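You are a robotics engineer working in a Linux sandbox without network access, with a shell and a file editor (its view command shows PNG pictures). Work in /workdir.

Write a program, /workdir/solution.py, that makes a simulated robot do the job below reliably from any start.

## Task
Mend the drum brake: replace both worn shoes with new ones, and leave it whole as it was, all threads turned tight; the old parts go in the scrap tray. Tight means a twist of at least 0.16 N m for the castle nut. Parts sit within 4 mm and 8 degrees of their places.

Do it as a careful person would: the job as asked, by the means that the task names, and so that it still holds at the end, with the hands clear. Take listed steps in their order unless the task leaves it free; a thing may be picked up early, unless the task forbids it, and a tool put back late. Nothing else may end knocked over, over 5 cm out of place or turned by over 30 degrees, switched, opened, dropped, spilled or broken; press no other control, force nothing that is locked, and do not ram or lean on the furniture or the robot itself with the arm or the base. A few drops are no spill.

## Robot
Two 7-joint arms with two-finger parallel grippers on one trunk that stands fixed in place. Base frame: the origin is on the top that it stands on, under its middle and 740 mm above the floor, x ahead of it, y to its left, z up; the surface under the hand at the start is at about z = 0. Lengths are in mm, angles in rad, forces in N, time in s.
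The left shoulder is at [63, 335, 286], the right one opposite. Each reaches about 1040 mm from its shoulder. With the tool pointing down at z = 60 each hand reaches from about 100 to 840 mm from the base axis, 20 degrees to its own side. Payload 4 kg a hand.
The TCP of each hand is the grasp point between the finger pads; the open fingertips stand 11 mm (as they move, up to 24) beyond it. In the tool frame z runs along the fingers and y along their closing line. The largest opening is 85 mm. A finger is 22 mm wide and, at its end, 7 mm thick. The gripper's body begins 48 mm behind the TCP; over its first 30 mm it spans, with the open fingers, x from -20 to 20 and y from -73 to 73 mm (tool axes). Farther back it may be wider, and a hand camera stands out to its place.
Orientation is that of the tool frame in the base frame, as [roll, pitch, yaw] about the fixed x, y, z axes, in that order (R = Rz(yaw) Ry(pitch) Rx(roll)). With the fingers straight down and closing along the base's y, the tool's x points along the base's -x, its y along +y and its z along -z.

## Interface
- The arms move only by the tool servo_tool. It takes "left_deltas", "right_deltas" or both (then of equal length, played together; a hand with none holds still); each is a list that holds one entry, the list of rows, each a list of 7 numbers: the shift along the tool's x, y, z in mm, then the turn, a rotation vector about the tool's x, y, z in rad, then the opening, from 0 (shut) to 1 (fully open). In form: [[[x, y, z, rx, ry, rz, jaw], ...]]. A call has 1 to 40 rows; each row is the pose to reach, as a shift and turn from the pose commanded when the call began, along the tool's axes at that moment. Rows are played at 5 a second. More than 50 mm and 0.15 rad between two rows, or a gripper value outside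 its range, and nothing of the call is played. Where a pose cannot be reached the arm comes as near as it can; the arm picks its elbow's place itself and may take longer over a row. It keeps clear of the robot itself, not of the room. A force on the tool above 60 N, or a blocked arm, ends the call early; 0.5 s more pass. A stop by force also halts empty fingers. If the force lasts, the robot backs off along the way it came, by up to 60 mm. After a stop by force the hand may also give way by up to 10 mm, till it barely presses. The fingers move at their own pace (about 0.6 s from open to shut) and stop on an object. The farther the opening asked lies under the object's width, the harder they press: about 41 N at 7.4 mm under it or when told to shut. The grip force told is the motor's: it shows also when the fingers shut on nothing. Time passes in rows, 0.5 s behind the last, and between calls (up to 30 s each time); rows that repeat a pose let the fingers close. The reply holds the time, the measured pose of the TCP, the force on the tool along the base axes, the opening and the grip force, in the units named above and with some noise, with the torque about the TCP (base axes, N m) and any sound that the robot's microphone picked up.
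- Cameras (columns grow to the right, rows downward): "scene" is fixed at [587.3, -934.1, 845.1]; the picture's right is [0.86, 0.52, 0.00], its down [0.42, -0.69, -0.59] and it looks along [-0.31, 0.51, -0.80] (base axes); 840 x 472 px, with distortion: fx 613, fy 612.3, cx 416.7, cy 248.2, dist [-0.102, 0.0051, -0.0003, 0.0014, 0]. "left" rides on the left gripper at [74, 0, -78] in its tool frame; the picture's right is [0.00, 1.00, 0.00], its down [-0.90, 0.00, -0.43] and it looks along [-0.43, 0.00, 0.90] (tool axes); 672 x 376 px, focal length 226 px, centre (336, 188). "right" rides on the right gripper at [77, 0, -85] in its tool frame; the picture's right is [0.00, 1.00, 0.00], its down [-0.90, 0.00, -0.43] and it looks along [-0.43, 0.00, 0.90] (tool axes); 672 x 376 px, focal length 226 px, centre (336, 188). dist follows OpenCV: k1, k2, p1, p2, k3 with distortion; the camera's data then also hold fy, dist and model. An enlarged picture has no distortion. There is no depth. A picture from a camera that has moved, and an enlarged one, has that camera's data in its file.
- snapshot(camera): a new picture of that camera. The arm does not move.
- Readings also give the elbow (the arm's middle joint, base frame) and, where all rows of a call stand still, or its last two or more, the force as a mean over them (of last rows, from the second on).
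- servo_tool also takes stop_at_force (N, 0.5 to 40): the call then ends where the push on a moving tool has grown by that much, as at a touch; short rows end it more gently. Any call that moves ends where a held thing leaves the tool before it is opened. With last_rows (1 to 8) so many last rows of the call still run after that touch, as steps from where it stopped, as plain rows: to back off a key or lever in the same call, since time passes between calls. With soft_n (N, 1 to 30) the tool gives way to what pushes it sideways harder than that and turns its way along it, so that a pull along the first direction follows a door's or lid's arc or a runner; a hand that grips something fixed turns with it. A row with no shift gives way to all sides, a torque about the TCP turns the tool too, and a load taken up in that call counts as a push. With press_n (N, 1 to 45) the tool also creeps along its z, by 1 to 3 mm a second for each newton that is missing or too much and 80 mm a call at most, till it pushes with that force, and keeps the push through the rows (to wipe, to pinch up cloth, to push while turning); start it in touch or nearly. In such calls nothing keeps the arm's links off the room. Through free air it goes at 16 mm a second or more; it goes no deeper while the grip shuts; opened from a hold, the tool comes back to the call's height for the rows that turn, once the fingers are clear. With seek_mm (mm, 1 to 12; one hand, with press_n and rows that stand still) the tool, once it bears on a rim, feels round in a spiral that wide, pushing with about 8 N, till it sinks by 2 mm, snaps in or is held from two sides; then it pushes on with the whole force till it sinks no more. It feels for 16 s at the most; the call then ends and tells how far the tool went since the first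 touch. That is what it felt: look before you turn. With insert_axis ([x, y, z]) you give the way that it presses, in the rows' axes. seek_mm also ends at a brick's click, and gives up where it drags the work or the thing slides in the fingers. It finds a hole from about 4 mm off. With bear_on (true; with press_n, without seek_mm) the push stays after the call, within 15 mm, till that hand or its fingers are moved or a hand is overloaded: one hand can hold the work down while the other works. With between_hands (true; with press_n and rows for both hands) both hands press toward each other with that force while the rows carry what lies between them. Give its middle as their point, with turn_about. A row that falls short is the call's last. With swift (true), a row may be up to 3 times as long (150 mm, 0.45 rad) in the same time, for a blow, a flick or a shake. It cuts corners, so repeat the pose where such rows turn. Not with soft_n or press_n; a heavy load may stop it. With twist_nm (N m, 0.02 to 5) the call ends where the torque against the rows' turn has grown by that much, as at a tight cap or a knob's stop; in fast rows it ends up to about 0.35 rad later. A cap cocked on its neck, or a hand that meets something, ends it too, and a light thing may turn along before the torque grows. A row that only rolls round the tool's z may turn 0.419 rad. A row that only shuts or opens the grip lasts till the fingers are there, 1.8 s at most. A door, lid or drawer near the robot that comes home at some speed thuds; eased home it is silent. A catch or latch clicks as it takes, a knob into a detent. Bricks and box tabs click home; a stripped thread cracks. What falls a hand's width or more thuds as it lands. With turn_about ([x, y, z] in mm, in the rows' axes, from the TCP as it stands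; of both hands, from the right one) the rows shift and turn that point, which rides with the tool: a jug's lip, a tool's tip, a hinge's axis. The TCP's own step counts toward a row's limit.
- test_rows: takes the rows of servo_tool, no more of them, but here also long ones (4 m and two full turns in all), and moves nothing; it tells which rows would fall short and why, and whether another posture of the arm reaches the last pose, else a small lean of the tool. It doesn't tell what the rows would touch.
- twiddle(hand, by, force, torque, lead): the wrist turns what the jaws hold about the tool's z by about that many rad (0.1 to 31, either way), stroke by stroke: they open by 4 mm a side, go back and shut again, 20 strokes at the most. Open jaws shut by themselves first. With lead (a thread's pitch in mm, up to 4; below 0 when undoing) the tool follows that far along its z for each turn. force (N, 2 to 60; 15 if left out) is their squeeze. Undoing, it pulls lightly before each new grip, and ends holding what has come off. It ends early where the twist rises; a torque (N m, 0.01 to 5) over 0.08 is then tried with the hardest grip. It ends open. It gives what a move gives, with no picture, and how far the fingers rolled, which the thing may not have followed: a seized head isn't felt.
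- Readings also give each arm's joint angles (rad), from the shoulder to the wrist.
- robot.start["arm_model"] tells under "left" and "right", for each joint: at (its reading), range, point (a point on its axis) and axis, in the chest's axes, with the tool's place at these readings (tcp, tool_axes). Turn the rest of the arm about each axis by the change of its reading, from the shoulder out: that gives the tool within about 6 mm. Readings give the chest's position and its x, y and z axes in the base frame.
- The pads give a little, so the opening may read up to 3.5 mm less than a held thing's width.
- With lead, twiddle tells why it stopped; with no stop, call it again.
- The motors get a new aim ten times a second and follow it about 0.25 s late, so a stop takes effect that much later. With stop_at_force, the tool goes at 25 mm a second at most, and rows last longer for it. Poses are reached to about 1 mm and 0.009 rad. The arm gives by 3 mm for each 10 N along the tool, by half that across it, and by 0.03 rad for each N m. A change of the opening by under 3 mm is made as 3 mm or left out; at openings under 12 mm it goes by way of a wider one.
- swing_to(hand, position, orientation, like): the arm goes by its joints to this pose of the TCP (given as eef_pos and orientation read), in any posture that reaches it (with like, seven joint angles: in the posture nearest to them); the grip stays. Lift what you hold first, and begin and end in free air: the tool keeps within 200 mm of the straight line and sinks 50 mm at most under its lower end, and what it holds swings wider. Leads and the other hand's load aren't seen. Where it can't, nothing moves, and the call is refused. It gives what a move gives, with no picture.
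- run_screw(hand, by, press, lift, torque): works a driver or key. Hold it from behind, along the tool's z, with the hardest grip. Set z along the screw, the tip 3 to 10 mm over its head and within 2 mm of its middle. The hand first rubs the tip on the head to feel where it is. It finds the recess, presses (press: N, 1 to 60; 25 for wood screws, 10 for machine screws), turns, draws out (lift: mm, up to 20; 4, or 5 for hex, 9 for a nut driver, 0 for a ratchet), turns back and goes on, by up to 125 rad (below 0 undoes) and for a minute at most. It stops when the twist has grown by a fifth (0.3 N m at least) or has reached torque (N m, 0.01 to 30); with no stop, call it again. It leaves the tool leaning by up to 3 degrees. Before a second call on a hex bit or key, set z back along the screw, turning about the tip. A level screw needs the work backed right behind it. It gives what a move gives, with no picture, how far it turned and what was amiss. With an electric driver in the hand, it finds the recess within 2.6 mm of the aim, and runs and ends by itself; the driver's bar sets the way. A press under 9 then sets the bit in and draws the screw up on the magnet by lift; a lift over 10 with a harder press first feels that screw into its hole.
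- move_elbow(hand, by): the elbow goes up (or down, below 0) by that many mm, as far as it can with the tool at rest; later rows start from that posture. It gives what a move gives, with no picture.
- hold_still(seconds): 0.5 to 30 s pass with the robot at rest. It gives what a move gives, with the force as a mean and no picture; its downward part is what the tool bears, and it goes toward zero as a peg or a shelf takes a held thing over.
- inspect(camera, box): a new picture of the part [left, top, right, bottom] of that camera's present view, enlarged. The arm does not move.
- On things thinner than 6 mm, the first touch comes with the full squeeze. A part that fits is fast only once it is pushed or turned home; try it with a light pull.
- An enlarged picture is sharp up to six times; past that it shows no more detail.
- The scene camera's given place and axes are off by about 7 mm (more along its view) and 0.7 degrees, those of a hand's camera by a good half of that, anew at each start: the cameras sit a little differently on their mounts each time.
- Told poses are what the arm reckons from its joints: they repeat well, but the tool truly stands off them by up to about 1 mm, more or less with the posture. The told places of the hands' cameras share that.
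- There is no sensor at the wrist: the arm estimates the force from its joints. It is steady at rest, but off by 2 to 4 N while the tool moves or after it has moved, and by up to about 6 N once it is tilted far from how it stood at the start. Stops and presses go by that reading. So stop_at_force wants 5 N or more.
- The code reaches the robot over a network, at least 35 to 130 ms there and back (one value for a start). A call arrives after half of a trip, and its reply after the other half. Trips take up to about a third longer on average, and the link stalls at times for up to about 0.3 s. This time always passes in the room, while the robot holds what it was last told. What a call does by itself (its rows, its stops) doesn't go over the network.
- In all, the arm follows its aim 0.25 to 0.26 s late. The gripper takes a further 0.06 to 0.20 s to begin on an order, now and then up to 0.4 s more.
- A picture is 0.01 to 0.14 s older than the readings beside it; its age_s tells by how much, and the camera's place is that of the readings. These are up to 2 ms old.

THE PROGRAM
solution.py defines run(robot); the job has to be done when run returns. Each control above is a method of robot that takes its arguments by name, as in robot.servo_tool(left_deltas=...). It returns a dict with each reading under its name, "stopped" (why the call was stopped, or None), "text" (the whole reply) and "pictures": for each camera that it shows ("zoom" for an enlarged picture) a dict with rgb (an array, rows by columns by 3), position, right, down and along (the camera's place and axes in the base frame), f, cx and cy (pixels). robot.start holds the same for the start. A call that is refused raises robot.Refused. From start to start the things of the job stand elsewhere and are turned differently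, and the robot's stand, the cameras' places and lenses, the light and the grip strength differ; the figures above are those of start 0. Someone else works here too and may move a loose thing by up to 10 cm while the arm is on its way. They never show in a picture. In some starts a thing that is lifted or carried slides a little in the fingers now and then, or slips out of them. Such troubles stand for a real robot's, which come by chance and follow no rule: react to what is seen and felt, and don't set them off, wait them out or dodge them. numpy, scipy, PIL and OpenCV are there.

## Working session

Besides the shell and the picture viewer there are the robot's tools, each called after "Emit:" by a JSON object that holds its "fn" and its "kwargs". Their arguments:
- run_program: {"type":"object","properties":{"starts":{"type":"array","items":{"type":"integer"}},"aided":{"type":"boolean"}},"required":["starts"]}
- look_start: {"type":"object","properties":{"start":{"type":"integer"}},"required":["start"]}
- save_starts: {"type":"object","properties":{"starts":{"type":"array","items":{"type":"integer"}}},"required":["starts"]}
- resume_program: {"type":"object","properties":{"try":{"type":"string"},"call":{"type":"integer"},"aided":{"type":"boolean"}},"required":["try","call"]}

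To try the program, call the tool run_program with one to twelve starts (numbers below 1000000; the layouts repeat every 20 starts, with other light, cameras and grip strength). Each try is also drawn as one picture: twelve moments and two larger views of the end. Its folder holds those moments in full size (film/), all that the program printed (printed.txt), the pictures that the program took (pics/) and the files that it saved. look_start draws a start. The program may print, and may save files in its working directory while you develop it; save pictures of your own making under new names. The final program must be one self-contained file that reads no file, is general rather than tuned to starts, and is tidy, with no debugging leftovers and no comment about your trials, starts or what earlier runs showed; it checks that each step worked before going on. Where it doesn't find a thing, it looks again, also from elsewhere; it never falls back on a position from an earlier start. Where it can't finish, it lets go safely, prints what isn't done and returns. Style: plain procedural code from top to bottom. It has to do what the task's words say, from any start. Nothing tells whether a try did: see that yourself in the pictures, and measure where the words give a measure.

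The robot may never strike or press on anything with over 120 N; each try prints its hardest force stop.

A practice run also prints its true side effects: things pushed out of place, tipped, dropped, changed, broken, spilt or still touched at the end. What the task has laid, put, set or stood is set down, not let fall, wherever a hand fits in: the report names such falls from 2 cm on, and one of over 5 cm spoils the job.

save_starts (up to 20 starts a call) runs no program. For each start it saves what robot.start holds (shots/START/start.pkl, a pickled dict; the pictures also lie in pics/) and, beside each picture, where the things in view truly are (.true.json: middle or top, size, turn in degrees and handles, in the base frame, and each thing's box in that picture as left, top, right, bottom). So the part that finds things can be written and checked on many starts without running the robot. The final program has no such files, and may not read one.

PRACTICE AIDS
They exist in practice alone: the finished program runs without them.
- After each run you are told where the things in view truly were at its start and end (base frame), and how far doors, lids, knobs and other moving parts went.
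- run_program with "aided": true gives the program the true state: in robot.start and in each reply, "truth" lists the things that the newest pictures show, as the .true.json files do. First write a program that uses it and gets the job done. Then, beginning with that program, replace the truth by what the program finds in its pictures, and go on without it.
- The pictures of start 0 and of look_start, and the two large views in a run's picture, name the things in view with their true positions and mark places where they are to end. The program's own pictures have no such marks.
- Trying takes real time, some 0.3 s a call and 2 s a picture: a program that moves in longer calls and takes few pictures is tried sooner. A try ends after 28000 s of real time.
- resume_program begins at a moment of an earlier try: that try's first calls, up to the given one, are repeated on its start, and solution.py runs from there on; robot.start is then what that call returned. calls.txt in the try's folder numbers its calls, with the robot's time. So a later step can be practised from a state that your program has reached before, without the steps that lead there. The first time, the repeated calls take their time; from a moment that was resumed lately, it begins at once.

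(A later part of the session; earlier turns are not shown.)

Emit:
{"fn": "run_program", "kwargs": {"starts": [300,301,302,303,304,305,306,307,308,309,310,311]}}

```text
start 300: the program ran to its end; ended at 1501 s after 395 calls; force stops 0; side effects: none; picture: runs/041_start300/film.png
truly, at the start (base frame, mm): new brake shoe middle [514.0, -534.0, 14.0], turned -74.0 degrees; new brake shoe middle [381.0, -604.0, 14.0], turned 57.0 degrees; brake drum middle [297.0, -396.0, 74.0], turned -45.0 degrees; thick brass washer middle [297.0, -396.0, 104.0], turned -45.0 degrees; castle nut middle [297.0, -396.0, 114.0], turned -45.0 degrees; leaflet middle [519.0, -146.0, 133.0], turned -41.0 degrees; cork friction disc middle [658.0, -665.0, 28.0], turned -22.0 degrees; cork friction disc middle [552.0, -771.0, 28.0], turned -36.0 degrees
truly, at the end (base frame, mm): new brake shoe middle [273.0, -373.0, 59.0], turned 135.0 degrees; new brake shoe middle [321.0, -419.0, 59.0], turned -45.0 degrees; brake drum middle [297.0, -396.0, 74.0], turned -45.0 degrees; thick brass washer middle [298.0, -396.0, 104.0], turned -47.0 degrees; castle nut middle [297.0, -396.0, 115.0], turned -167.0 degrees; worn shoe middle [128.0, -106.0, 18.0], turned -45.0 degrees; worn shoe middle [193.0, -171.0, 18.0], turned 135.0 degrees; scrap tray top [159.0, -138.0, 4.0], turned -45.0 degrees; leaflet middle [519.0, -146.0, 133.0], turned -41.0 degrees; scrap tray middle [159.0, -138.0, 18.0], turned -45.0 degrees
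The brake is mended.

start 301: the program ran to its end; ended at 1105 s after 295 calls; force stops 0; side effects: none; picture: runs/041_start301/film.png
truly, at the start (base frame, mm): new brake shoe middle [454.0, -645.0, 14.0], turned 134.0 degrees; new brake shoe middle [538.0, -549.0, 14.0], turned -129.0 degrees; brake drum middle [368.0, -467.0, 74.0], turned -45.0 degrees; thick brass washer middle [368.0, -467.0, 104.0], turned -45.0 degrees; castle nut middle [368.0, -467.0, 114.0], turned -45.0 degrees; scrap tray top [230.0, -209.0, 4.0], turned -45.0 degrees; leaflet middle [653.0, -310.0, 133.0], turned -60.0 degrees
truly, at the end (base frame, mm): new brake shoe middle [391.0, -490.0, 59.0], turned -45.0 degrees; new brake shoe middle [344.0, -443.0, 59.0], turned 135.0 degrees; brake drum middle [368.0, -466.0, 74.0], turned -45.0 degrees; thick brass washer middle [368.0, -467.0, 104.0], turned -44.0 degrees; castle nut middle [368.0, -467.0, 115.0], turned 132.0 degrees; worn shoe middle [198.0, -176.0, 18.0], turned -45.0 degrees; worn shoe middle [262.0, -243.0, 18.0], turned 135.0 degrees; scrap tray top [230.0, -209.0, 4.0], turned -45.0 degrees; leaflet middle [653.0, -310.0, 133.0], turned -60.0 degrees; scrap tray middle [230.0, -209.0, 18.0], turned -45.0 degrees
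The brake is mended.

start 302: the program ran to its end; ended at 1617 s after 456 calls; force stops 0; side effects: none; picture: runs/041_start302/film.png
truly, at the start (base frame, mm): new brake shoe middle [272.0, -531.0, 14.0], turned 80.0 degrees; new brake shoe middle [433.0, -507.0, 14.0], turned 26.0 degrees; brake drum middle [297.0, -396.0, 74.0], turned -45.0 degrees; thick brass washer middle [297.0, -396.0, 104.0], turned -45.0 degrees; castle nut middle [297.0, -396.0, 114.0], turned -45.0 degrees; scrap tray top [159.0, -138.0, 4.0], turned -45.0 degrees; leaflet middle [495.0, -94.0, 133.0], turned -48.0 degrees; cork friction disc middle [658.0, -665.0, 28.0], turned -22.0 degrees
truly, at the end (base frame, mm): new brake shoe middle [273.0, -372.0, 59.0], turned 136.0 degrees; brake drum middle [297.0, -395.0, 74.0], turned -45.0 degrees; thick brass washer middle [298.0, -396.0, 104.0], turned 25.0 degrees; castle nut middle [297.0, -396.0, 115.0], turned 132.0 degrees; worn shoe middle [128.0, -106.0, 18.0], turned -45.0 degrees; worn shoe middle [191.0, -173.0, 18.0], turned 135.0 degrees; scrap tray top [159.0, -138.0, 4.0], turned -45.0 degrees; leaflet middle [495.0, -94.0, 133.0], turned -48.0 degrees; scrap tray middle [159.0, -138.0, 18.0], turned -45.0 degrees
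The brake is mended.

start 303: the program ran to its end; ended at 1563 s after 421 calls; force stops 0; side effects: none; picture: runs/041_start303/film.png
truly, at the start (base frame, mm): new brake shoe middle [454.0, -372.0, 14.0], turned 55.0 degrees; new brake shoe middle [339.0, -619.0, 14.0], turned 31.0 degrees; brake drum middle [297.0, -396.0, 74.0], turned -45.0 degrees; thick brass washer middle [297.0, -396.0, 104.0], turned -45.0 degrees; castle nut middle [297.0, -396.0, 114.0], turned -45.0 degrees; scrap tray top [159.0, -138.0, 4.0], turned -45.0 degrees; leaflet middle [585.0, -196.0, 133.0], turned -42.0 degrees; cork friction disc middle [658.0, -665.0, 28.0], turned -22.0 degrees; cork friction disc middle [552.0, -771.0, 28.0], turned -36.0 degrees
truly, at the end (base frame, mm): new brake shoe middle [273.0, -373.0, 59.0], turned 136.0 degrees; brake drum middle [298.0, -396.0, 74.0], turned -45.0 degrees; thick brass washer middle [298.0, -396.0, 104.0], turned -46.0 degrees; castle nut middle [297.0, -396.0, 115.0], turned 133.0 degrees; worn shoe middle [127.0, -106.0, 18.0], turned -45.0 degrees; worn shoe middle [192.0, -171.0, 18.0], turned 135.0 degrees; scrap tray top [159.0, -138.0, 4.0], turned -45.0 degrees; leaflet middle [585.0, -196.0, 133.0], turned -42.0 degrees; scrap tray middle [159.0, -138.0, 18.0], turned -45.0 degrees
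The brake is mended.

start 304: the program ran to its end; ended at 1147 s after 317 calls; force stops 0; side effects: none; picture: runs/041_start304/film.png
truly, at the start (base frame, mm): new brake shoe middle [353.0, -598.0, 14.0], turned 43.0 degrees; new brake shoe middle [525.0, -620.0, 14.0], turned -36.0 degrees; brake drum middle [297.0, -396.0, 74.0], turned -45.0 degrees; thick brass washer middle [297.0, -396.0, 104.0], turned -45.0 degrees; castle nut middle [297.0, -396.0, 114.0], turned -45.0 degrees; cork friction disc middle [552.0, -771.0, 28.0], turned -36.0 degrees; cork friction disc middle [658.0, -665.0, 28.0], turned -22.0 degrees; leaflet middle [519.0, -265.0, 133.0], turned -26.0 degrees; black spring plate middle [651.0, -870.0, 28.0], turned -37.0 degrees
truly, at the end (base frame, mm): new brake shoe middle [321.0, -419.0, 59.0], turned -45.0 degrees; new brake shoe middle [273.0, -373.0, 59.0], turned 135.0 degrees; brake drum middle [297.0, -396.0, 74.0], turned -45.0 degrees; thick brass washer middle [297.0, -396.0, 104.0], turned -46.0 degrees; castle nut middle [297.0, -396.0, 115.0], turned 133.0 degrees; worn shoe middle [128.0, -105.0, 18.0], turned -45.0 degrees; worn shoe middle [192.0, -172.0, 18.0], turned 135.0 degrees; scrap tray top [159.0, -138.0, 4.0], turned -45.0 degrees; leaflet middle [519.0, -265.0, 133.0], turned -26.0 degrees; scrap tray middle [159.0, -138.0, 18.0], turned -45.0 degrees
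The brake is mended.

start 305: the program ran to its end; ended at 1183 s after 330 calls; force stops 0; side effects: none; picture: runs/041_start305/film.png
truly, at the start (base frame, mm): new brake shoe middle [422.0, -544.0, 14.0], turned 136.0 degrees; new brake shoe middle [642.0, -477.0, 14.0], turned 163.0 degrees; brake drum middle [297.0, -396.0, 74.0], turned -45.0 degrees; thick brass washer middle [297.0, -396.0, 104.0], turned -45.0 degrees; castle nut middle [297.0, -396.0, 114.0], turned -45.0 degrees; scrap tray top [159.0, -138.0, 4.0], turned -45.0 degrees; leaflet middle [520.0, -175.0, 133.0], turned -54.0 degrees
truly, at the end (base frame, mm): new brake shoe middle [274.0, -373.0, 59.0], turned 135.0 degrees; new brake shoe middle [321.0, -419.0, 59.0], turned -45.0 degrees; brake drum middle [297.0, -396.0, 74.0], turned -45.0 degrees; thick brass washer middle [298.0, -396.0, 104.0], turned 127.0 degrees; castle nut middle [297.0, -396.0, 115.0], turned 132.0 degrees; worn shoe middle [128.0, -106.0, 18.0], turned -44.0 degrees; worn shoe middle [193.0, -173.0, 18.0], turned 135.0 degrees; scrap tray top [159.0, -138.0, 4.0], turned -45.0 degrees; leaflet middle [520.0, -175.0, 133.0], turned -54.0 degrees; scrap tray middle [159.0, -138.0, 18.0], turned -45.0 degrees
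The brake is mended.

start 306: the program ran to its end; ended at 19 s after 6 calls; force stops 0; side effects: none; picture: runs/041_start306/film.png
truly, at the start (base frame, mm): new brake shoe middle [284.0, -545.0, 14.0], turned 26.0 degrees; new brake shoe middle [456.0, -394.0, 14.0], turned -144.0 degrees; brake drum middle [262.0, -361.0, 74.0], turned -45.0 degrees; thick brass washer middle [262.0, -361.0, 104.0], turned -45.0 degrees; castle nut middle [262.0, -361.0, 114.0], turned -45.0 degrees; scrap tray top [124.0, -103.0, 4.0], turned -45.0 degrees; cork friction disc middle [516.0, -735.0, 28.0], turned -36.0 degrees; leaflet middle [553.0, -177.0, 133.0], turned -39.0 degrees; cork friction disc middle [622.0, -629.0, 28.0], turned -22.0 degrees; black spring plate middle [615.0, -834.0, 28.0], turned -37.0 degrees; cork friction disc middle [721.0, -728.0, 28.0], turned -50.0 degrees
truly, at the end (base frame, mm): new brake shoe middle [284.0, -545.0, 14.0], turned 26.0 degrees; new brake shoe middle [456.0, -394.0, 14.0], turned -144.0 degrees; brake drum middle [262.0, -361.0, 74.0], turned -45.0 degrees; thick brass washer middle [262.0, -361.0, 104.0], turned -45.0 degrees; castle nut middle [262.0, -361.0, 114.0], turned -45.0 degrees; scrap tray top [124.0, -103.0, 4.0], turned -45.0 degrees; leaflet middle [553.0, -177.0, 133.0], turned -39.0 degrees; scrap tray middle [124.0, -103.0, 18.0], turned -45.0 degrees
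Stopped: cannot access local variable 'near' where it is not associated with a value. Not done: take off the nut, the washer and the drum; unhook the springs; lay the worn shoes in the scrap tray; fit the new shoes, the springs and the drum; put back the washer; turn the nut tight; check the drum.

start 307: the program ran to its end; ended at 1288 s after 332 calls; force stops 0; side effects: none; picture: runs/041_start307/film.png
truly, at the start (base frame, mm): new brake shoe middle [497.0, -555.0, 14.0], turned 100.0 degrees; new brake shoe middle [514.0, -739.0, 14.0], turned -94.0 degrees; brake drum middle [368.0, -467.0, 74.0], turned -45.0 degrees; thick brass washer middle [368.0, -467.0, 104.0], turned -45.0 degrees; castle nut middle [368.0, -467.0, 114.0], turned -45.0 degrees; scrap tray top [230.0, -209.0, 4.0], turned -45.0 degrees; leaflet middle [496.0, -135.0, 133.0], turned -32.0 degrees
truly, at the end (base frame, mm): new brake shoe middle [392.0, -490.0, 59.0], turned -45.0 degrees; new brake shoe middle [345.0, -444.0, 59.0], turned 135.0 degrees; brake drum middle [368.0, -467.0, 74.0], turned -44.0 degrees; thick brass washer middle [368.0, -467.0, 104.0], turned -45.0 degrees; castle nut middle [368.0, -467.0, 115.0], turned 133.0 degrees; worn shoe middle [198.0, -177.0, 18.0], turned -45.0 degrees; worn shoe middle [263.0, -244.0, 18.0], turned 135.0 degrees; scrap tray top [230.0, -209.0, 4.0], turned -45.0 degrees; leaflet middle [496.0, -135.0, 133.0], turned -32.0 degrees; scrap tray middle [230.0, -209.0, 18.0], turned -45.0 degrees
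The brake is mended.

start 308: the program ran to its end; ended at 1114 s after 299 calls; force stops 0; side effects: none; picture: runs/041_start308/film.png
truly, at the start (base frame, mm): new brake shoe middle [472.0, -549.0, 14.0], turned -69.0 degrees; new brake shoe middle [311.0, -573.0, 14.0], turned 60.0 degrees; brake drum middle [332.0, -431.0, 74.0], turned -45.0 degrees; thick brass washer middle [332.0, -431.0, 104.0], turned -45.0 degrees; castle nut middle [332.0, -431.0, 114.0], turned -45.0 degrees; scrap tray top [194.0, -173.0, 4.0], turned -45.0 degrees; leaflet middle [554.0, -230.0, 133.0], turned -42.0 degrees
truly, at the end (base frame, mm): new brake shoe middle [310.0, -409.0, 59.0], turned 134.0 degrees; brake drum middle [332.0, -432.0, 74.0], turned -45.0 degrees; thick brass washer middle [333.0, -431.0, 104.0], turned -45.0 degrees; castle nut middle [332.0, -431.0, 115.0], turned 133.0 degrees; worn shoe middle [163.0, -141.0, 18.0], turned -45.0 degrees; worn shoe middle [228.0, -208.0, 18.0], turned 135.0 degrees; scrap tray top [194.0, -173.0, 4.0], turned -45.0 degrees; leaflet middle [554.0, -230.0, 133.0], turned -42.0 degrees; scrap tray middle [194.0, -173.0, 18.0], turned -45.0 degrees
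The brake is mended.

start 309: the program ran to its end; ended at 1093 s after 298 calls; force stops 0; side effects: none; picture: runs/041_start309/film.png
truly, at the start (base frame, mm): new brake shoe middle [300.0, -542.0, 14.0], turned -88.0 degrees; new brake shoe middle [399.0, -647.0, 14.0], turned 128.0 degrees; brake drum middle [297.0, -396.0, 74.0], turned -45.0 degrees; thick brass washer middle [297.0, -396.0, 104.0], turned -45.0 degrees; castle nut middle [297.0, -396.0, 114.0], turned -45.0 degrees; scrap tray top [159.0, -138.0, 4.0], turned -45.0 degrees; leaflet middle [429.0, -89.0, 133.0], turned -40.0 degrees; cork friction disc middle [658.0, -665.0, 28.0], turned -22.0 degrees; cork friction disc middle [552.0, -771.0, 28.0], turned -36.0 degrees
truly, at the end (base frame, mm): new brake shoe middle [273.0, -373.0, 59.0], turned 135.0 degrees; new brake shoe middle [321.0, -419.0, 59.0], turned -44.0 degrees; brake drum middle [297.0, -396.0, 74.0], turned -45.0 degrees; thick brass washer middle [297.0, -395.0, 104.0], turned -96.0 degrees; castle nut middle [297.0, -396.0, 115.0], turned 134.0 degrees; worn shoe middle [127.0, -105.0, 18.0], turned -45.0 degrees; worn shoe middle [192.0, -172.0, 18.0], turned 135.0 degrees; scrap tray top [159.0, -138.0, 4.0], turned -45.0 degrees; leaflet middle [429.0, -89.0, 133.0], turned -40.0 degrees; scrap tray middle [159.0, -138.0, 18.0], turned -45.0 degrees
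The brake is mended.

start 310: the program ran to its end; ended at 1300 s after 346 calls; force stops 0; side effects: none; picture: runs/041_start310/film.png
truly, at the start (base frame, mm): new brake shoe middle [496.0, -508.0, 14.0], turned -35.0 degrees; new brake shoe middle [329.0, -576.0, 14.0], turned 116.0 degrees; brake drum middle [297.0, -396.0, 74.0], turned -45.0 degrees; thick brass washer middle [297.0, -396.0, 104.0], turned -45.0 degrees; castle nut middle [297.0, -396.0, 114.0], turned -45.0 degrees; scrap tray top [159.0, -138.0, 4.0], turned -45.0 degrees; leaflet middle [507.0, -121.0, 133.0], turned -49.0 degrees; cork friction disc middle [552.0, -771.0, 28.0], turned -36.0 degrees; cork friction disc middle [658.0, -665.0, 28.0], turned -22.0 degrees
truly, at the end (base frame, mm): new brake shoe middle [274.0, -373.0, 59.0], turned 135.0 degrees; brake drum middle [297.0, -395.0, 74.0], turned -45.0 degrees; thick brass washer middle [297.0, -395.0, 104.0], turned -137.0 degrees; castle nut middle [297.0, -396.0, 115.0], turned 133.0 degrees; worn shoe middle [128.0, -106.0, 18.0], turned -45.0 degrees; worn shoe middle [193.0, -171.0, 18.0], turned 135.0 degrees; scrap tray top [159.0, -138.0, 4.0], turned -45.0 degrees; leaflet middle [507.0, -121.0, 133.0], turned -49.0 degrees; scrap tray middle [159.0, -138.0, 18.0], turned -45.0 degrees
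The brake is mended.

start 311: the program ran to its end; ended at 1112 s after 295 calls; force stops 0; side effects: none; picture: runs/041_start311/film.png
truly, at the start (base frame, mm): new brake shoe middle [375.0, -559.0, 14.0], turned 96.0 degrees; new brake shoe middle [411.0, -269.0, 14.0], turned -101.0 degrees; brake drum middle [262.0, -361.0, 74.0], turned -45.0 degrees; thick brass washer middle [262.0, -361.0, 104.0], turned -45.0 degrees; castle nut middle [262.0, -361.0, 114.0], turned -45.0 degrees; scrap tray top [124.0, -103.0, 4.0], turned -45.0 degrees; leaflet middle [535.0, -125.0, 133.0], turned -42.0 degrees
truly, at the end (base frame, mm): new brake shoe middle [286.0, -384.0, 59.0], turned -44.0 degrees; new brake shoe middle [239.0, -337.0, 59.0], turned 135.0 degrees; brake drum middle [262.0, -361.0, 74.0], turned -45.0 degrees; thick brass washer middle [262.0, -361.0, 104.0], turned -45.0 degrees; castle nut middle [262.0, -361.0, 115.0], turned -47.0 degrees; worn shoe middle [92.0, -70.0, 18.0], turned -45.0 degrees; worn shoe middle [157.0, -136.0, 18.0], turned 135.0 degrees; scrap tray top [124.0, -103.0, 4.0], turned -45.0 degrees; scrap tray middle [124.0, -103.0, 18.0], turned -45.0 degrees; leaflet middle [535.0, -125.0, 133.0], turned -42.0 degrees
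The brake is mended.
```

```bash
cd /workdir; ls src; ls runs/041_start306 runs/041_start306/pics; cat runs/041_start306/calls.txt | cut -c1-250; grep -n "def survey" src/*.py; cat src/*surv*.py
```

```text
00_head.py
10_geom.py
20_parts.py
30_vis.py
40_move.py
45_plan.py
50_survey.py
55_find.py
60_handle.py
70_job.py
runs/041_start306:
calls.txt
film
film.png
pics
printed.txt
solution.py

runs/041_start306/pics:
000_left.json
000_left.png
000_right.json
000_right.png
000_scene.json
000_scene.png
1 3.8 s servo_tool
2 5.4 s servo_tool
3 10.7 s servo_tool
4 15.2 s servo_tool
5 16.8 s servo_tool
6 18.6 s servo_tool
src/50_survey.py:122:def survey(robot):
# ---------------------------------------------------------------- the first look round

CLOSED_BRAKE = PLATE + [dict(s, z=(s['z'][0] + STACK['drum'], s['z'][1] + STACK['drum'])) for s in DRUM[:3]]


def turns(period, step):
    return [pose(yaw=yaw) for yaw in np.arange(0, period, step)]


def calibrate(views, T):
    """Find how the hand camera sits on its mount, and the brake with drum, washer and nut. Gives the fit's quality."""
    seen = [fit([view], CLOSED_BRAKE, T, T, (14, 14, 12, 0, 0, 3))[0] for view in views]
    A = np.vstack([np.hstack([-view['told'][:3, :3], np.eye(3, 2)]) for view in views])
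    misses, weights = np.concatenate([U[:3, 3] - T[:3, 3] for U in seen]), np.ones(len(A))
    for _ in range(6):
        x = np.linalg.lstsq(A * weights[:, None], misses * weights, rcond=None)[0]
        weights = 1 / np.hypot(1.5, misses - A @ x)
    STATE['hand mount'] = STATE['hand mount'] @ pose(x[:3])
    WORLD['brake'] = shifted(T, (*x[3:], 0)) @ pose(yaw=np.median([yaw_of(np.linalg.inv(T) @ U) for U in seen]))
    for name, z in STACK.items():
        WORLD[name] = WORLD['brake'] @ pose((0, 0, z))
    names = ['brake', *STACK]
    for widths in ((2, 1.3, 0.8, 0.5), (0.6, 0.4, 0.25, 0.25)):
        for name, period in (('drum', 72), ('nut', 60)):
            fits = [fit(views, shape(name), WORLD[name] @ U, WORLD[name], (0, 0, 0, 0, 0, 8), others(name))
                    for U in turns(period, 12)]
            WORLD[name] = best_of(fits)[0]
        mount, brake = STATE['hand mount'], WORLD['brake']
        lines = [dict(trace(view, shape(name), WORLD[name], others(name)), pose=np.linalg.inv(brake) @ WORLD[name])
                 for view in views for name in names]

        def place(x):
            STATE['hand mount'], moved = mount @ nudge(x[:6]), brake @ pose(x[6:9], x[9])
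            return [project(line['view'], carry(moved @ line['pose'], line['points'])) for line in lines]

        x, share = settle(lines, place, np.zeros(10), np.array([3, 3, 3, 0.6, 0.6, 0.6, 3, 3, 0.03, 2]), widths)
        place(x)
        for name in names:
            WORLD[name] = brake @ pose(x[6:9], x[9]) @ np.linalg.inv(brake) @ WORLD[name]
    return share


def find_leaflet(views):
    """Find the leaflet that stands facing the brake, by its face being brighter just inside its rim than outside."""
    rim = [((x, 0), (0, 18)) for x in range(-180, 181, 40)]
    rim += [((210 * k, y), (-18 * k, 0)) for k in (1, -1) for y in range(30, 200, 30)]
    face = pose((0, -96.5, 0), roll=60)
    pairs = carry(face, [[[*np.add(at, k * np.array(inward)), 0] for k in (1, -1)] for at, inward in rim])
    places, matches = lattice((350, 170, 0), (14, 14, 1)) + (0, 330, 0), []
    for yaw in range(0, 360, 5):
        turned, contrast = pose(WORLD['brake'][:3, 3], yaw), np.zeros(len(places))
        for view in views:
            pixels = project(view, carry(turned, places[:, None, None] + pairs))
            shade = sample(shades(view)[..., 2], pixels)[..., 0]
            contrast += (unhidden(view, pixels).all(-1) * (shade[..., 0] - shade[..., 1]).clip(-0.4, 0.4)).sum(1)
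        matches.append((contrast.max(), turned @ pose(places[contrast.argmax()])))
    matches.sort(key=lambda match: -match[0])
    T, quality = best_of(refine(views, 'leaflet', T, (20, 20, 0, 0, 0, 5)) for _, T in matches[:20])
    if quality > GOOD_FIT:
        WORLD['leaflet'] = T


def map_bench(views):
    """Bare bench is where the wood's grain in two pictures agrees and its tone is even. Anything may stand beyond."""
    points, grains, tones = ground_grid(WORLD['brake'][:3, 3], 520, MAP_GRID), [], []
    for view in views:
        pixels = project(view, points)
        image, seen = sample(shades(view), pixels).mean(-1), unhidden(view, pixels)
        grain = blur(image, 0.6) - blur(image, 2)
        grains.append((seen * grain / np.sqrt(blur(grain * grain, 2) + 1e-5), seen))
        tones.append(cv2.medianBlur(image, 5))
    agree = np.zeros_like(tones)
    for (i, (a, sees_a)), (k, (b, sees_b)) in itertools.combinations(enumerate(grains), 2):
        alike = blur(a * b, 7) > 0.4 * np.sqrt(blur(a * a, 7) * blur(b * b, 7) + 1e-3)
        agree[[i, k]] = np.maximum(agree[[i, k]], alike & sees_a & sees_b)
    uneven = [np.abs(tone - blur(tone * wood, 20) / (blur(wood, 20) + 1e-6)) for tone, wood in zip(tones, agree)]
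    patches = label(((uneven * agree).sum(0) < 0.17 * agree.sum(0)) | (gaps(points + 3 * UP, 30) < 28))[0]
    bench = patches == patches[len(points) // 2, len(points) // 2]
    STATE.update(map=points, inland=distance_transform_edt(np.pad(bench, 1))[1:-1, 1:-1] * MAP_GRID,
                 heights=np.minimum(2.5 * MAP_GRID * distance_transform_edt(~bench), 290))


def find_brake(robot):
    """Look at the brake from all round, from high up and from close by. Gives the wide pictures."""
    pictures = robot.start['pictures']
    first = [make_view(pictures['scene']), make_view(pictures['right'], STATE['tool'], 85)]
    set_jaw(robot, 0)
    for bearing in (0, -40, 40, -80):
        matches = [spot([view], CLOSED_BRAKE, turns(90, 5), SHOULDER + (250, 0, 0), 450, 3)[0] for view in first]
        score, T = best_of(matches, 0)
        if score > 0.31:
            centre, wide, near = T[:3, 3], [], []
            straighten(robot, centre)
            for twist in (-135, -45, 45, 135):
                go(robot, upright(centre + HIGH * UP, twist) @ pose((100, 0, 0)))
                wide.append(look(robot))
            score, T = spot(wide, CLOSED_BRAKE, turns(90, 3), centre, 50, 2)[0]
        if score > 0.28:
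            centre = T[:3, 3]
            go(robot, upright(centre + HIGH * UP, 135))
            for twist, side in ((135, 35), (45, -35), (-45, 35), (-135, -35)):
                go(robot, upright(centre + 180 * UP, twist) @ pose((-10, side, 0)))
                near.append(look(robot, centre + 70 * UP, 85))
            if calibrate(near + wide, T) > 0.5:
                return wide
            STATE['hand mount'] = np.eye(4)
        straighten(robot, SHOULDER + 350 * unit(bearing))
        go(robot, STATE['aim'] @ pose(yaw=90))
        first = [look(robot), make_view(robot.snapshot(camera='scene')['pictures']['scene'])]
    raise Stuck('the brake was not found')


def find_standing(views, name, centre, reach):
    """Find the tray or a shoe that stands upright on the bench within reach of centre. Tells whether it is there."""
    matches = spot(views, shape(name), turns(PERIOD[kind(name)], 5), centre, reach, 2.5, skip=name)
    T, score = fit_matches(views, name, matches, (5, 5, 0, 0, 0, 10), 6)[0]
    if score > (0.95 if name == 'tray' else 0.85):
        WORLD[name] = T
    return WORLD.get(name) is T


def survey(robot):
    """Find the brake, the scrap tray, the two new shoes and the bare bench."""
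    WORLD['arm'] = pose(SHOULDER * [1, 1, 0])
    tuck_in_left_arm(robot)
    views = find_brake(robot)
    find_leaflet(views)
    centre = WORLD['brake'][:3, 3]
    for bearing in (45, 135, 225, 315):
        if all([name in WORLD or find_standing(views, name, centre, 430) for name in ('tray', *NEW_SHOES)]):
            STATE['first views'], STATE['first world'] = views[:4], dict(WORLD)
            map_bench(views)
            past_shoes = centre + 1.5 * sum(WORLD[name][:3, 3] - centre for name in NEW_SHOES)
            return map_bench(views + look_round(robot, past_shoes + 260 * UP, 60, None, 0))
        rise_to(robot, HIGH)
        for twist in (-90, 90):
            go(robot, upright(centre + 130 * unit(bearing) + HIGH * UP, twist))
            views.append(look(robot))
    raise Stuck('the scrap tray or a new shoe was not found')


def inner_parts(brake):
    """Where the worn shoes and the springs belong on a brake."""
    return {f'{which} {name}': brake @ pose(yaw=yaw) @ pose(place) for which, yaw in (('first', 0), ('second', 180))
            for name, place in (('worn shoe', (0, 0, 45)), ('spring', (0, 30.2, 66)))}


def look_inside(robot):
    """Find which way round the shoes and springs lie in the open brake."""
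    brake, views = WORLD['brake'], []
    for twist in (-45, 45, 135, -135):
        visit(robot, upright(brake[:3, 3] + 165 * UP, twist) @ pose((-25, 0, 0)))
        views.append(look(robot, brake[:3, 3] + 60 * UP, 70))
        trials = []
        for turned in (brake, brake @ pose(yaw=90)):
            WORLD.update(inner_parts(turned), brake=turned)
            fits = {name: fit(views, shape(name), T, T, (3, 3, 0, 0, 0, 3), others(name))
                    for name, T in inner_parts(turned).items()}
            good = {name: T for name, (T, quality) in fits.items() if quality > GOOD_FIT}
            trials.append(({'brake': turned, **inner_parts(turned), **good}, np.mean([q for _, q in fits.values()])))
        found, quality = best_of(trials)
        WORLD.update(found)
        if quality > GOOD_FIT:
            return
    raise Stuck('the shoes and springs were not found in the brake')
```

View /workdir/runs/041_start306/film.png

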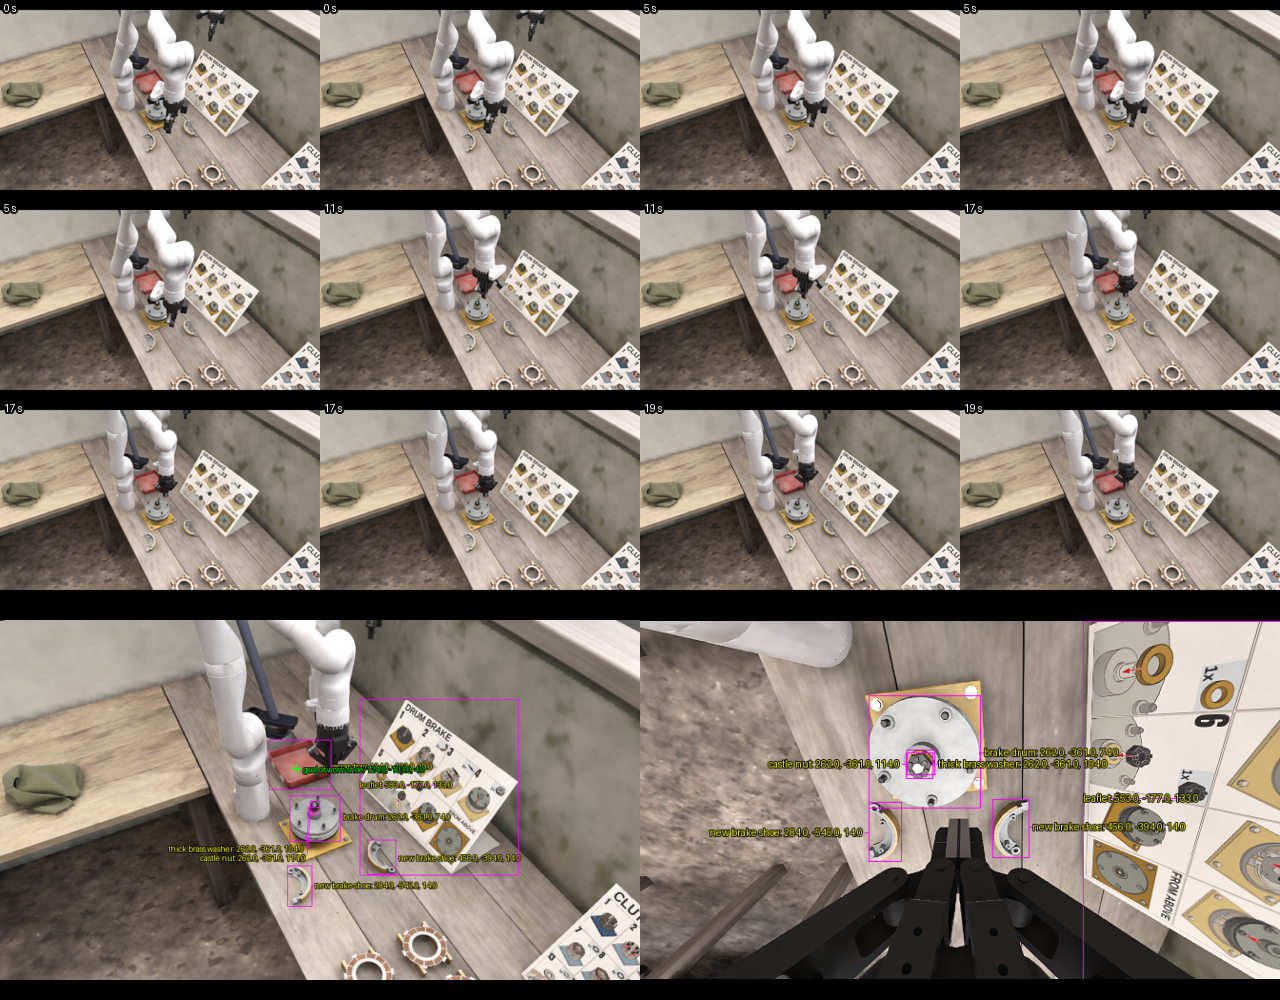

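```bash
cd /workdir; python3 --version; cat src/00_head.py src/10_geom.py src/20_parts.py
```

```text
Python 3.13.15
"""Replace both shoes of a drum brake, using the right arm and its hand camera.

Each part has a model made of simple solids. Its edges are fitted to the pictures to find the part, and its volume
serves to plan grips and paths. Lengths are in mm, angles in degrees, and poses are 4 x 4 matrices in the base frame.
"""
import functools
import itertools
import math

import cv2
import numpy as np
from scipy.ndimage import distance_transform_edt, label, maximum_filter1d
from scipy.spatial.transform import Rotation

STATE = {}  # the arm, the map of the bench and the progress of the job
WORLD = {}  # the pose of each known thing that is not in the hand


class Stuck(Exception):
    """The job cannot go on."""


# ---------------------------------------------------------------- poses and solids

UP = np.array([0.0, 0.0, 1.0])
ON_ITS_SIDE = np.array([[0.0, 0.0, 1.0], [1.0, 0.0, 0.0], [0.0, 1.0, 0.0]])


def unit(heading):
    """The level unit vector with a heading in degrees."""
    return np.array([math.cos(math.radians(heading)), math.sin(math.radians(heading)), 0.0])


def wrap(angle, period=360.0):
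    return (angle + period / 2) % period - period / 2


def pose(position=(0, 0, 0), yaw=0.0, pitch=0.0, roll=0.0):
    """A 4 x 4 pose from a position and angles in degrees."""
    T = np.eye(4)
    T[:3, :3] = Rotation.from_euler('ZYX', [yaw, pitch, roll], degrees=True).as_matrix()
    T[:3, 3] = position
    return T


def carry(T, points):
    """Points given in the frame of a pose, in the frame that the pose is given in."""
    return np.asarray(points, float) @ T[:3, :3].T + T[:3, 3]


def shifted(T, by):
    return pose(by) @ T


def raised(T, by):
    return shifted(T, by * UP)


def yaw_of(T):
    return math.degrees(math.atan2(T[1, 0], T[0, 0]))


def tilt_of(T):
    return math.degrees(math.acos(np.clip(T[2, 2], -1, 1)))


def levelled(T):
    return pose(T[:3, 3], yaw_of(T))


def nudge(step):
    """The small motion given by three shifts in mm and three turns in degrees."""
    T = np.eye(4)
    T[:3, :3] = Rotation.from_rotvec(np.radians(step[3:6])).as_matrix()
    T[:3, 3] = step[:3]
    return T


def disc(at, radius, z0, z1, bore=0.0, arc=None, show='nfs', axes=np.eye(3)):
    """An upright cylinder, tube or sector.

    The letters of show name the edges to trace: n near rim, f far rim, b bottom rim, s sides, c contour.
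    """
    return dict(at=np.array(at[:2], float), radius=radius, bore=bore, arc=arc, z=(z0, z1), show=show, axes=axes)


def prism(corners, z0, z1, bore=0.0, show='nfs', axes=np.eye(3)):
    """An upright prism over a convex outline, perhaps with a hole through its middle."""
    corners = np.array(corners, float)[:, :2]
    sides = np.roll(corners, -1, 0) - corners
    normals = sides[:, ::-1] * [1, -1] / np.linalg.norm(sides, axis=1, keepdims=True)
    normals *= np.sign(((corners - corners.mean(0)) * normals).sum(1))[:, None]
    return dict(at=corners.mean(0), corners=corners, normals=normals, bore=bore, arc=None, z=(z0, z1), show=show,
                axes=axes)


def block(at, length, width, z0, z1, yaw=0.0, **more):
    corners = np.array([[1, 1, 0], [-1, 1, 0], [-1, -1, 0], [1, -1, 0]]) * [length / 2, width / 2, 0]
    return prism(carry(pose((at[0], at[1], 0), yaw), corners), z0, z1, **more)


def hexagon(at, flats, z0, z1, yaw=0.0, **more):
    return prism([at[:2] + flats / math.sqrt(3) * unit(yaw + 30 + 60 * k)[:2] for k in range(6)], z0, z1, **more)


def distance(solids, points):
    """How far the points lie outside the solids; below zero inside."""
    nearest = np.full(points.shape[:-1], 1e4)
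    for s in solids:
        P = points @ s['axes']
        x, y = P[..., 0] - s['at'][0], P[..., 1] - s['at'][1]
        if 'corners' in s:
            walls = [x * n[0] + y * n[1] - (c - s['at']) @ n for c, n in zip(s['corners'], s['normals'])]
        else:
            walls = [np.sqrt(x * x + y * y) - s['radius']]
        if s['bore']:
            walls.append(s['bore'] - np.sqrt(x * x + y * y))
        if s['arc']:
            a, b = unit(s['arc'][0]), unit(s['arc'][1])
            walls += [x * a[1] - y * a[0], y * b[0] - x * b[1]]
        across, along = functools.reduce(np.maximum, walls), np.maximum(s['z'][0] - P[..., 2], P[..., 2] - s['z'][1])
        corner = np.sqrt(np.maximum(across, 0) ** 2 + np.maximum(along, 0) ** 2)
        nearest = np.minimum(nearest, corner + np.minimum(np.maximum(across, along), 0))
    return nearest


def outline(s, gap):
    """Points round a solid's ground plan, their outward normals, and its corners."""
    points, normals, (a0, a1) = [], [], s['arc'] or (0, 360)
    for r, sign in ((s.get('radius'), 1), (s['bore'], -1)):
        if r:
            count = max(12, int(math.radians(a1 - a0) * r / gap))
            angles = np.radians(a0 + (a1 - a0) * (np.arange(count) + 0.5) / count)
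            out = np.stack([np.cos(angles), np.sin(angles)], -1)
            points.append(s['at'] + r * out)
            normals.append(sign * out)
    if 'corners' in s:
        straight, corners = zip(s['corners'], np.roll(s['corners'], -1, 0), s['normals']), list(s['corners'])
    else:
        straight = [(s['at'] + s['bore'] * unit(a)[:2], s['at'] + s['radius'] * unit(a)[:2], unit(a + side)[:2])
                    for a, side in zip(s['arc'] or (), (-90, 90))]
        corners = [end for a, b, _ in straight for end in (a, b)]
    for a, b, normal in straight:
        count = max(2, int(np.linalg.norm(b - a) / gap))
        points.append(a + np.outer((np.arange(count) + 0.5) / count, b - a))
        normals.append(np.tile(normal, (count, 1)))
    return np.vstack(points), np.vstack(normals), corners


def skin(solids, gap):
    """Points on the rims and walls of the solids."""
    points = []
    for s in solids:
        flat, _, corners = outline(s, gap)
        levels = np.linspace(*s['z'], int((s['z'][1] - s['z'][0]) / gap) + 2)
        points.append(np.array([[*p, z] for z in levels for p in [*flat, *corners]]) @ s['axes'].T)
    return np.vstack(points)


def edges(solids, eye, gap):
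    """Points on the traced edges of the solids as seen from eye, and the edges' directions."""
    rows = []
    for s in (s for s in solids if s['show']):
        flat, normals, corners = outline(s, gap)
        local, seen_from, ones = [], eye @ s['axes'], np.ones((len(flat), 1))
        side_on = abs(seen_from[2]) < 0.5 * np.linalg.norm(seen_from) and s['axes'] is not ON_ITS_SIDE
        show = s['show'] + ('cs' if side_on else '')
        for z, other_z, sign in ((s['z'][1], s['z'][0], 1), (*s['z'], -1)):
            rim = np.hstack([flat, z * ones, normals[:, ::-1] * [-1, 1], 0 * ones, normals, sign * ones])
            if ('n' if sign * (seen_from[2] - other_z) > 0 else 'f') in show or (sign < 0 and 'b' in show):
                local.append(rim)
            elif 'c' in show:
                local.append(rim[((seen_from[:2] - flat) * normals).sum(1) * sign * (seen_from[2] - z) < 0])
        if 's' in show:
            x, y = seen_from[:2] - s['at']
            if not corners and math.hypot(x, y) > 1.5 * s['radius']:
                spread = math.degrees(math.acos(s['radius'] / math.hypot(x, y)))
                towards = math.degrees(math.atan2(y, x))
                corners = [s['at'] + s['radius'] * unit(towards + k * spread)[:2] for k in (-1, 1)]
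            count = max(1, int((s['z'][1] - s['z'][0]) / gap))
            levels = np.interp(np.arange(count) + 0.5, (0, count), s['z'])
            for c in corners:
                out = (c - s['at']) / np.linalg.norm(c - s['at'])
                local.append([[*c, z, 0, 0, 1, *out, 0] for z in levels])
        if local:
            rows.append(np.vstack(local).reshape(-1, 3, 3) @ s['axes'].T)
    points, ways, outward = np.vstack(rows).transpose(1, 0, 2)
    exposed = distance(solids, points + 0.5 * outward) > 0.2
    return points[exposed], ways[exposed]


# ---------------------------------------------------------------- the parts, each in its own frame

def finger_solids(opening):
    """Pads, fingers and links of the gripper in the tool's frame."""
    half, tip = opening / 2, tip_reach(opening)
    solids = []
    for side in (1, -1):
        for width, corners in (
                (11.2, [(half, tip), (half + 7.3, tip), (half + 7.3, tip - 38), (half, tip - 38)]),
                (8, [(half + 7, tip - 5), (half + 14.5, tip - 7), (half + 14.5, tip - 42), (half + 7, tip - 42)]),
                (8, [(half + 7, tip - 34), (half + 14.5, tip - 34), (half + 26, tip - 45), (half + 7, tip - 50)]),
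                (14, [(half + 20, tip - 48), (half + 26, tip - 44), (half + 31, tip - 47),
                      (66 + half / 4, -66 - half / 2), (58, -76 - half / 2)]),
                (14, [(half + 1.5, tip - 39), (half + 14, tip - 39), (20, -80), (7, -80)]),
                (19, [(half * 0.6 + 3, -42), (half * 0.6 + 17, -42), (20, -84), (7, -84)]),
                (15, [(0, -48), (22, -48), (43, -84), (0, -84)])):
            solids.append(prism(np.array(corners) * [side, 1], -width, width, axes=ON_ITS_SIDE))
    return solids


def tip_reach(opening):
    """How far the fingertips stand beyond the TCP."""
    return np.sqrt(57.5 ** 2 - (opening / 2 - 5.5) ** 2) - 33.0


@functools.cache
def hand_skin(opening):
    """Points on the whole hand, closest together at the fingers' ends."""
    solids = finger_solids(opening)
    return np.vstack([skin([s], 2.5 if s['corners'][:, 1].max() > 0 else 5.0) for s in solids] + [HAND_BODY])


def both(make):
    """The solids that make gives for the sides 1 and -1."""
    return make(1) + make(-1)


HAND_BODY = skin([disc((0, 0), 42, -340, -98), block((-46, 0), 24, 36, -123, -84), block((66, 0), 60, 36, -125, -80),
                  block((55, 0), 46, 92, -172, -133), block((0, 0), 40, 86, -100, -80)], 12.0)
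PLATE = [block((0, 0), 160.3, 160.3, 0, 8.5, show='n'),
         *(s for at in itertools.product((66.7, -66.7), repeat=2)
           for s in (disc(at, 8.3, 8.5, 10.2, show='n'), disc(at, 6.5, 10, 16, show='')))]
BACKPLATE = [disc((0, 0), 69.5, 41, 45, show='n'), disc((0, 0), 30, 8, 41, show='')]
SPINDLE = [disc((0, 0), 10.5, 45, 75.6, show='ns'), disc((0, 0), 7.5, 75.6, 104, show='s'),
           disc((0, 0), 6, 104, 123, show='s'), disc((0, 0), 5, 123, 124.1, show='n')]
ANCHORS = both(lambda k: [disc((13.6 * k, 48.55 * k), 4, 45, 57, show='s'),
                          disc((13.6 * k, 48.55 * k), 2.9, 57, 58.2, show='n'),
                          block((3.2 * k, -50.8 * k), 5, 13, 45, 58, show='n')])
BRAKE = PLATE + BACKPLATE + SPINDLE + ANCHORS
SHOE = [disc((0, 0), 53.3, 0, 5.1, bore=36.1, arc=(-68.2, 64.5), show='n'),
        disc((0, 0), 57.9, 0, 22.2, bore=53.2, arc=(-68.2, 63.9), show='n'),
        disc((0, 0), 62, 1, 21.2, bore=57.9, arc=(-62, 57.9), show='n'),
        disc((13.6, 48.55), 8.6, 0, 8, bore=4.8, show='n'),
        disc((0, 0), 57.9, 0, 12.2, bore=42, arc=(-80.2, -68.1), show='n'),
        *both(lambda k: [disc((33.2, 30.2 * k), 4.8, 5, 19.4, show='ns'),
                         disc((33.2, 30.2 * k), 2.2, 19.4, 26.2, show='s'),
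                         disc((33.2, 30.2 * k), 1.2, 26.2, 27.3, show='n')])]
SPRING = [disc((0, 0), 5.55, -22, 22, axes=ON_ITS_SIDE, show='s'),
          disc((0, 0), 1.1, -28, 28, axes=ON_ITS_SIDE, show='s'),
          *both(lambda k: [disc((33.2 * k, 0), 5.7, -1.2, 1.2, bore=3.1, show='c')])]
DRUM = [disc((0, 0), 67, 28.6, 33.2, bore=8.2, show='n'),
        disc((0, 0), 67.3, 0.5, 28.6, bore=64, show='b'),
        disc((0, 0), 19.6, 33, 53.9, bore=8.3, show='ns'),
        *(s for at in (56 * unit(72 * k) for k in range(5)) for s in (
            disc(at, 7.3, 33, 36.7, show='n'), disc(at, 3.8, 36.7, 49, show='s'), disc(at, 3, 49, 50.4, show='n')))]
WASHER = [disc((0, 0), 15, 0.3, 5.8, bore=8.2, show='nf')]
NUT = [hexagon(np.zeros(2), 24.1, 0, 11.5, bore=6.3),
       *(block(9.1 * unit(60 * k), 4.1, 4.1, 11.5, 15.2, 60 * k, show='n') for k in range(6))]
TRAY = [*both(lambda k: [block((0, 78.6 * k), 148.4, 2.2, 0, 34.5, show='n'),
                         block((84.1 * k, 0), 2.2, 137.6, 0, 34.5, show='n')]),
        *(disc(np.sign(unit(a + 45)[:2]) * (74.2, 68.8), 11, 0, 34.5, bore=8.8, arc=(a, a + 90), show='n')
          for a in range(0, 360, 90)),
        block((0, 0), 164, 154, 0, 4, show='')]
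LEAFLET = [prism([(-96.5, 0), (55, 264), (60, 261), (96.5, 0)], -210, 210, axes=ON_ITS_SIDE)]
ARM = [disc((0, 0), 55, 0, 350)]
SHAPES = dict(brake=BRAKE, shoe=SHOE, spring=SPRING, drum=DRUM, washer=WASHER, nut=NUT, tray=TRAY, leaflet=LEAFLET,
              arm=ARM)
SKINS = {name: skin(solids, 20.0 if name in ('leaflet', 'arm') else 5.0) for name, solids in SHAPES.items()}
WORN_SHOES = ('first worn shoe', 'second worn shoe')
NEW_SHOES = ('first new shoe', 'second new shoe')
SPRINGS = ('first spring', 'second spring')
STACK = dict(drum=47.0, washer=101.0, nut=107.0)
BY_WEIGHT = ('spring', 'washer', 'nut', 'shoe', 'drum')


def kind(name):
    return name.split()[-1]


def shape(name):
    return SHAPES[kind(name)]


def middle(name):
    """The middle of a part's extent, in its own frame."""
    return (SKINS[kind(name)].min(0) + SKINS[kind(name)].max(0)) / 2


def girth(name):
    """The radius of a part's ground plan."""
    return np.linalg.norm((SKINS[kind(name)] - middle(name))[:, :2], axis=1).max()


def apart(name, A, B):
    """How far a part's farthest point moves from one pose to the other."""
    return np.linalg.norm(carry(A, SKINS[kind(name)]) - carry(B, SKINS[kind(name)]), axis=1).max()


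def held_pose():
    return STATE['tool'] @ np.linalg.inv(STATE['grip'])


def others(name=None):
    """The shapes and poses of all known things but one, the hand's load included."""
    things = {**WORLD, STATE['held']: held_pose()} if STATE['held'] else WORLD
    return [(shape(other), T) for other, T in things.items() if other != name]


def gaps(points, limit, *skip):
    """How far each point lies from the known things, up to a limit."""
    gap = np.full(points.shape[:-1], float(limit))
    for name, T in WORLD.items():
        local, extent = carry(np.linalg.inv(T), points), SKINS[kind(name)]
        near = ((local > extent.min(0) - limit) & (local < extent.max(0) + limit)).all(-1)
        if name not in skip and near.any():
            gap[near] = np.minimum(gap[near], distance(shape(name), local[near]))
    return gap


def gap_between(a, b):
    return distance(shape(b), carry(np.linalg.inv(WORLD[b]) @ WORLD[a], SKINS[kind(a)])).min()


def lighter(name):
    """The loose parts that a falling part may have knocked aside."""
    kinds = BY_WEIGHT[:BY_WEIGHT.index(kind(name))] if kind(name) in BY_WEIGHT else ()
    return [other for other in WORLD if kind(other) in kinds]


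def lattice(reaches, steps):
    axes = [np.arange(-int(r / s), int(r / s) + 1) * s for r, s in zip(reaches, steps)]
    return np.stack(np.meshgrid(*axes, indexing='ij'), -1).reshape(-1, len(axes)).astype(float)


def rests(name, T):
    """Whether a part in that pose would touch the bench or another thing without lying inside it."""
    inner = (SKINS[kind(name)][:, None] + lattice([1.2] * 3, [1.2] * 3)).reshape(-1, 3)
    inner = carry(T, inner[distance(shape(name), inner) < -1])
    to_any, to_firm = (np.minimum(gaps(inner, 6, name, *skip), inner[:, 2] + 1) for skip in ([], lighter(name)))
    return to_any.min() < 6 and np.mean(to_firm < 0) < 0.06


def grounded(name, T):
    """The pose moved up or down a little, to where the part just touches what lies under it."""
    shifts = np.arange(-3, 3.1, 0.25)
    points = carry(T, skin(shape(name), 2.5)) + shifts[:, None, None] * UP
    overlap = -np.minimum(gaps(points, 1, name, *lighter(name)), points[..., 2] - 0.4).min(1).clip(max=0)
    best = (overlap + 0.3 * shifts).argmin()
    return raised(T, shifts[best]) if best else T


def standing(name, turn, place):
    """A part's pose when it is turned like that, with its middle over the place and its lowest point on it."""
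    points = carry(turn, SKINS[kind(name)])
    return shifted(turn, place - [*carry(turn, middle(name))[:2], points[:, 2].min() - 0.4])
```

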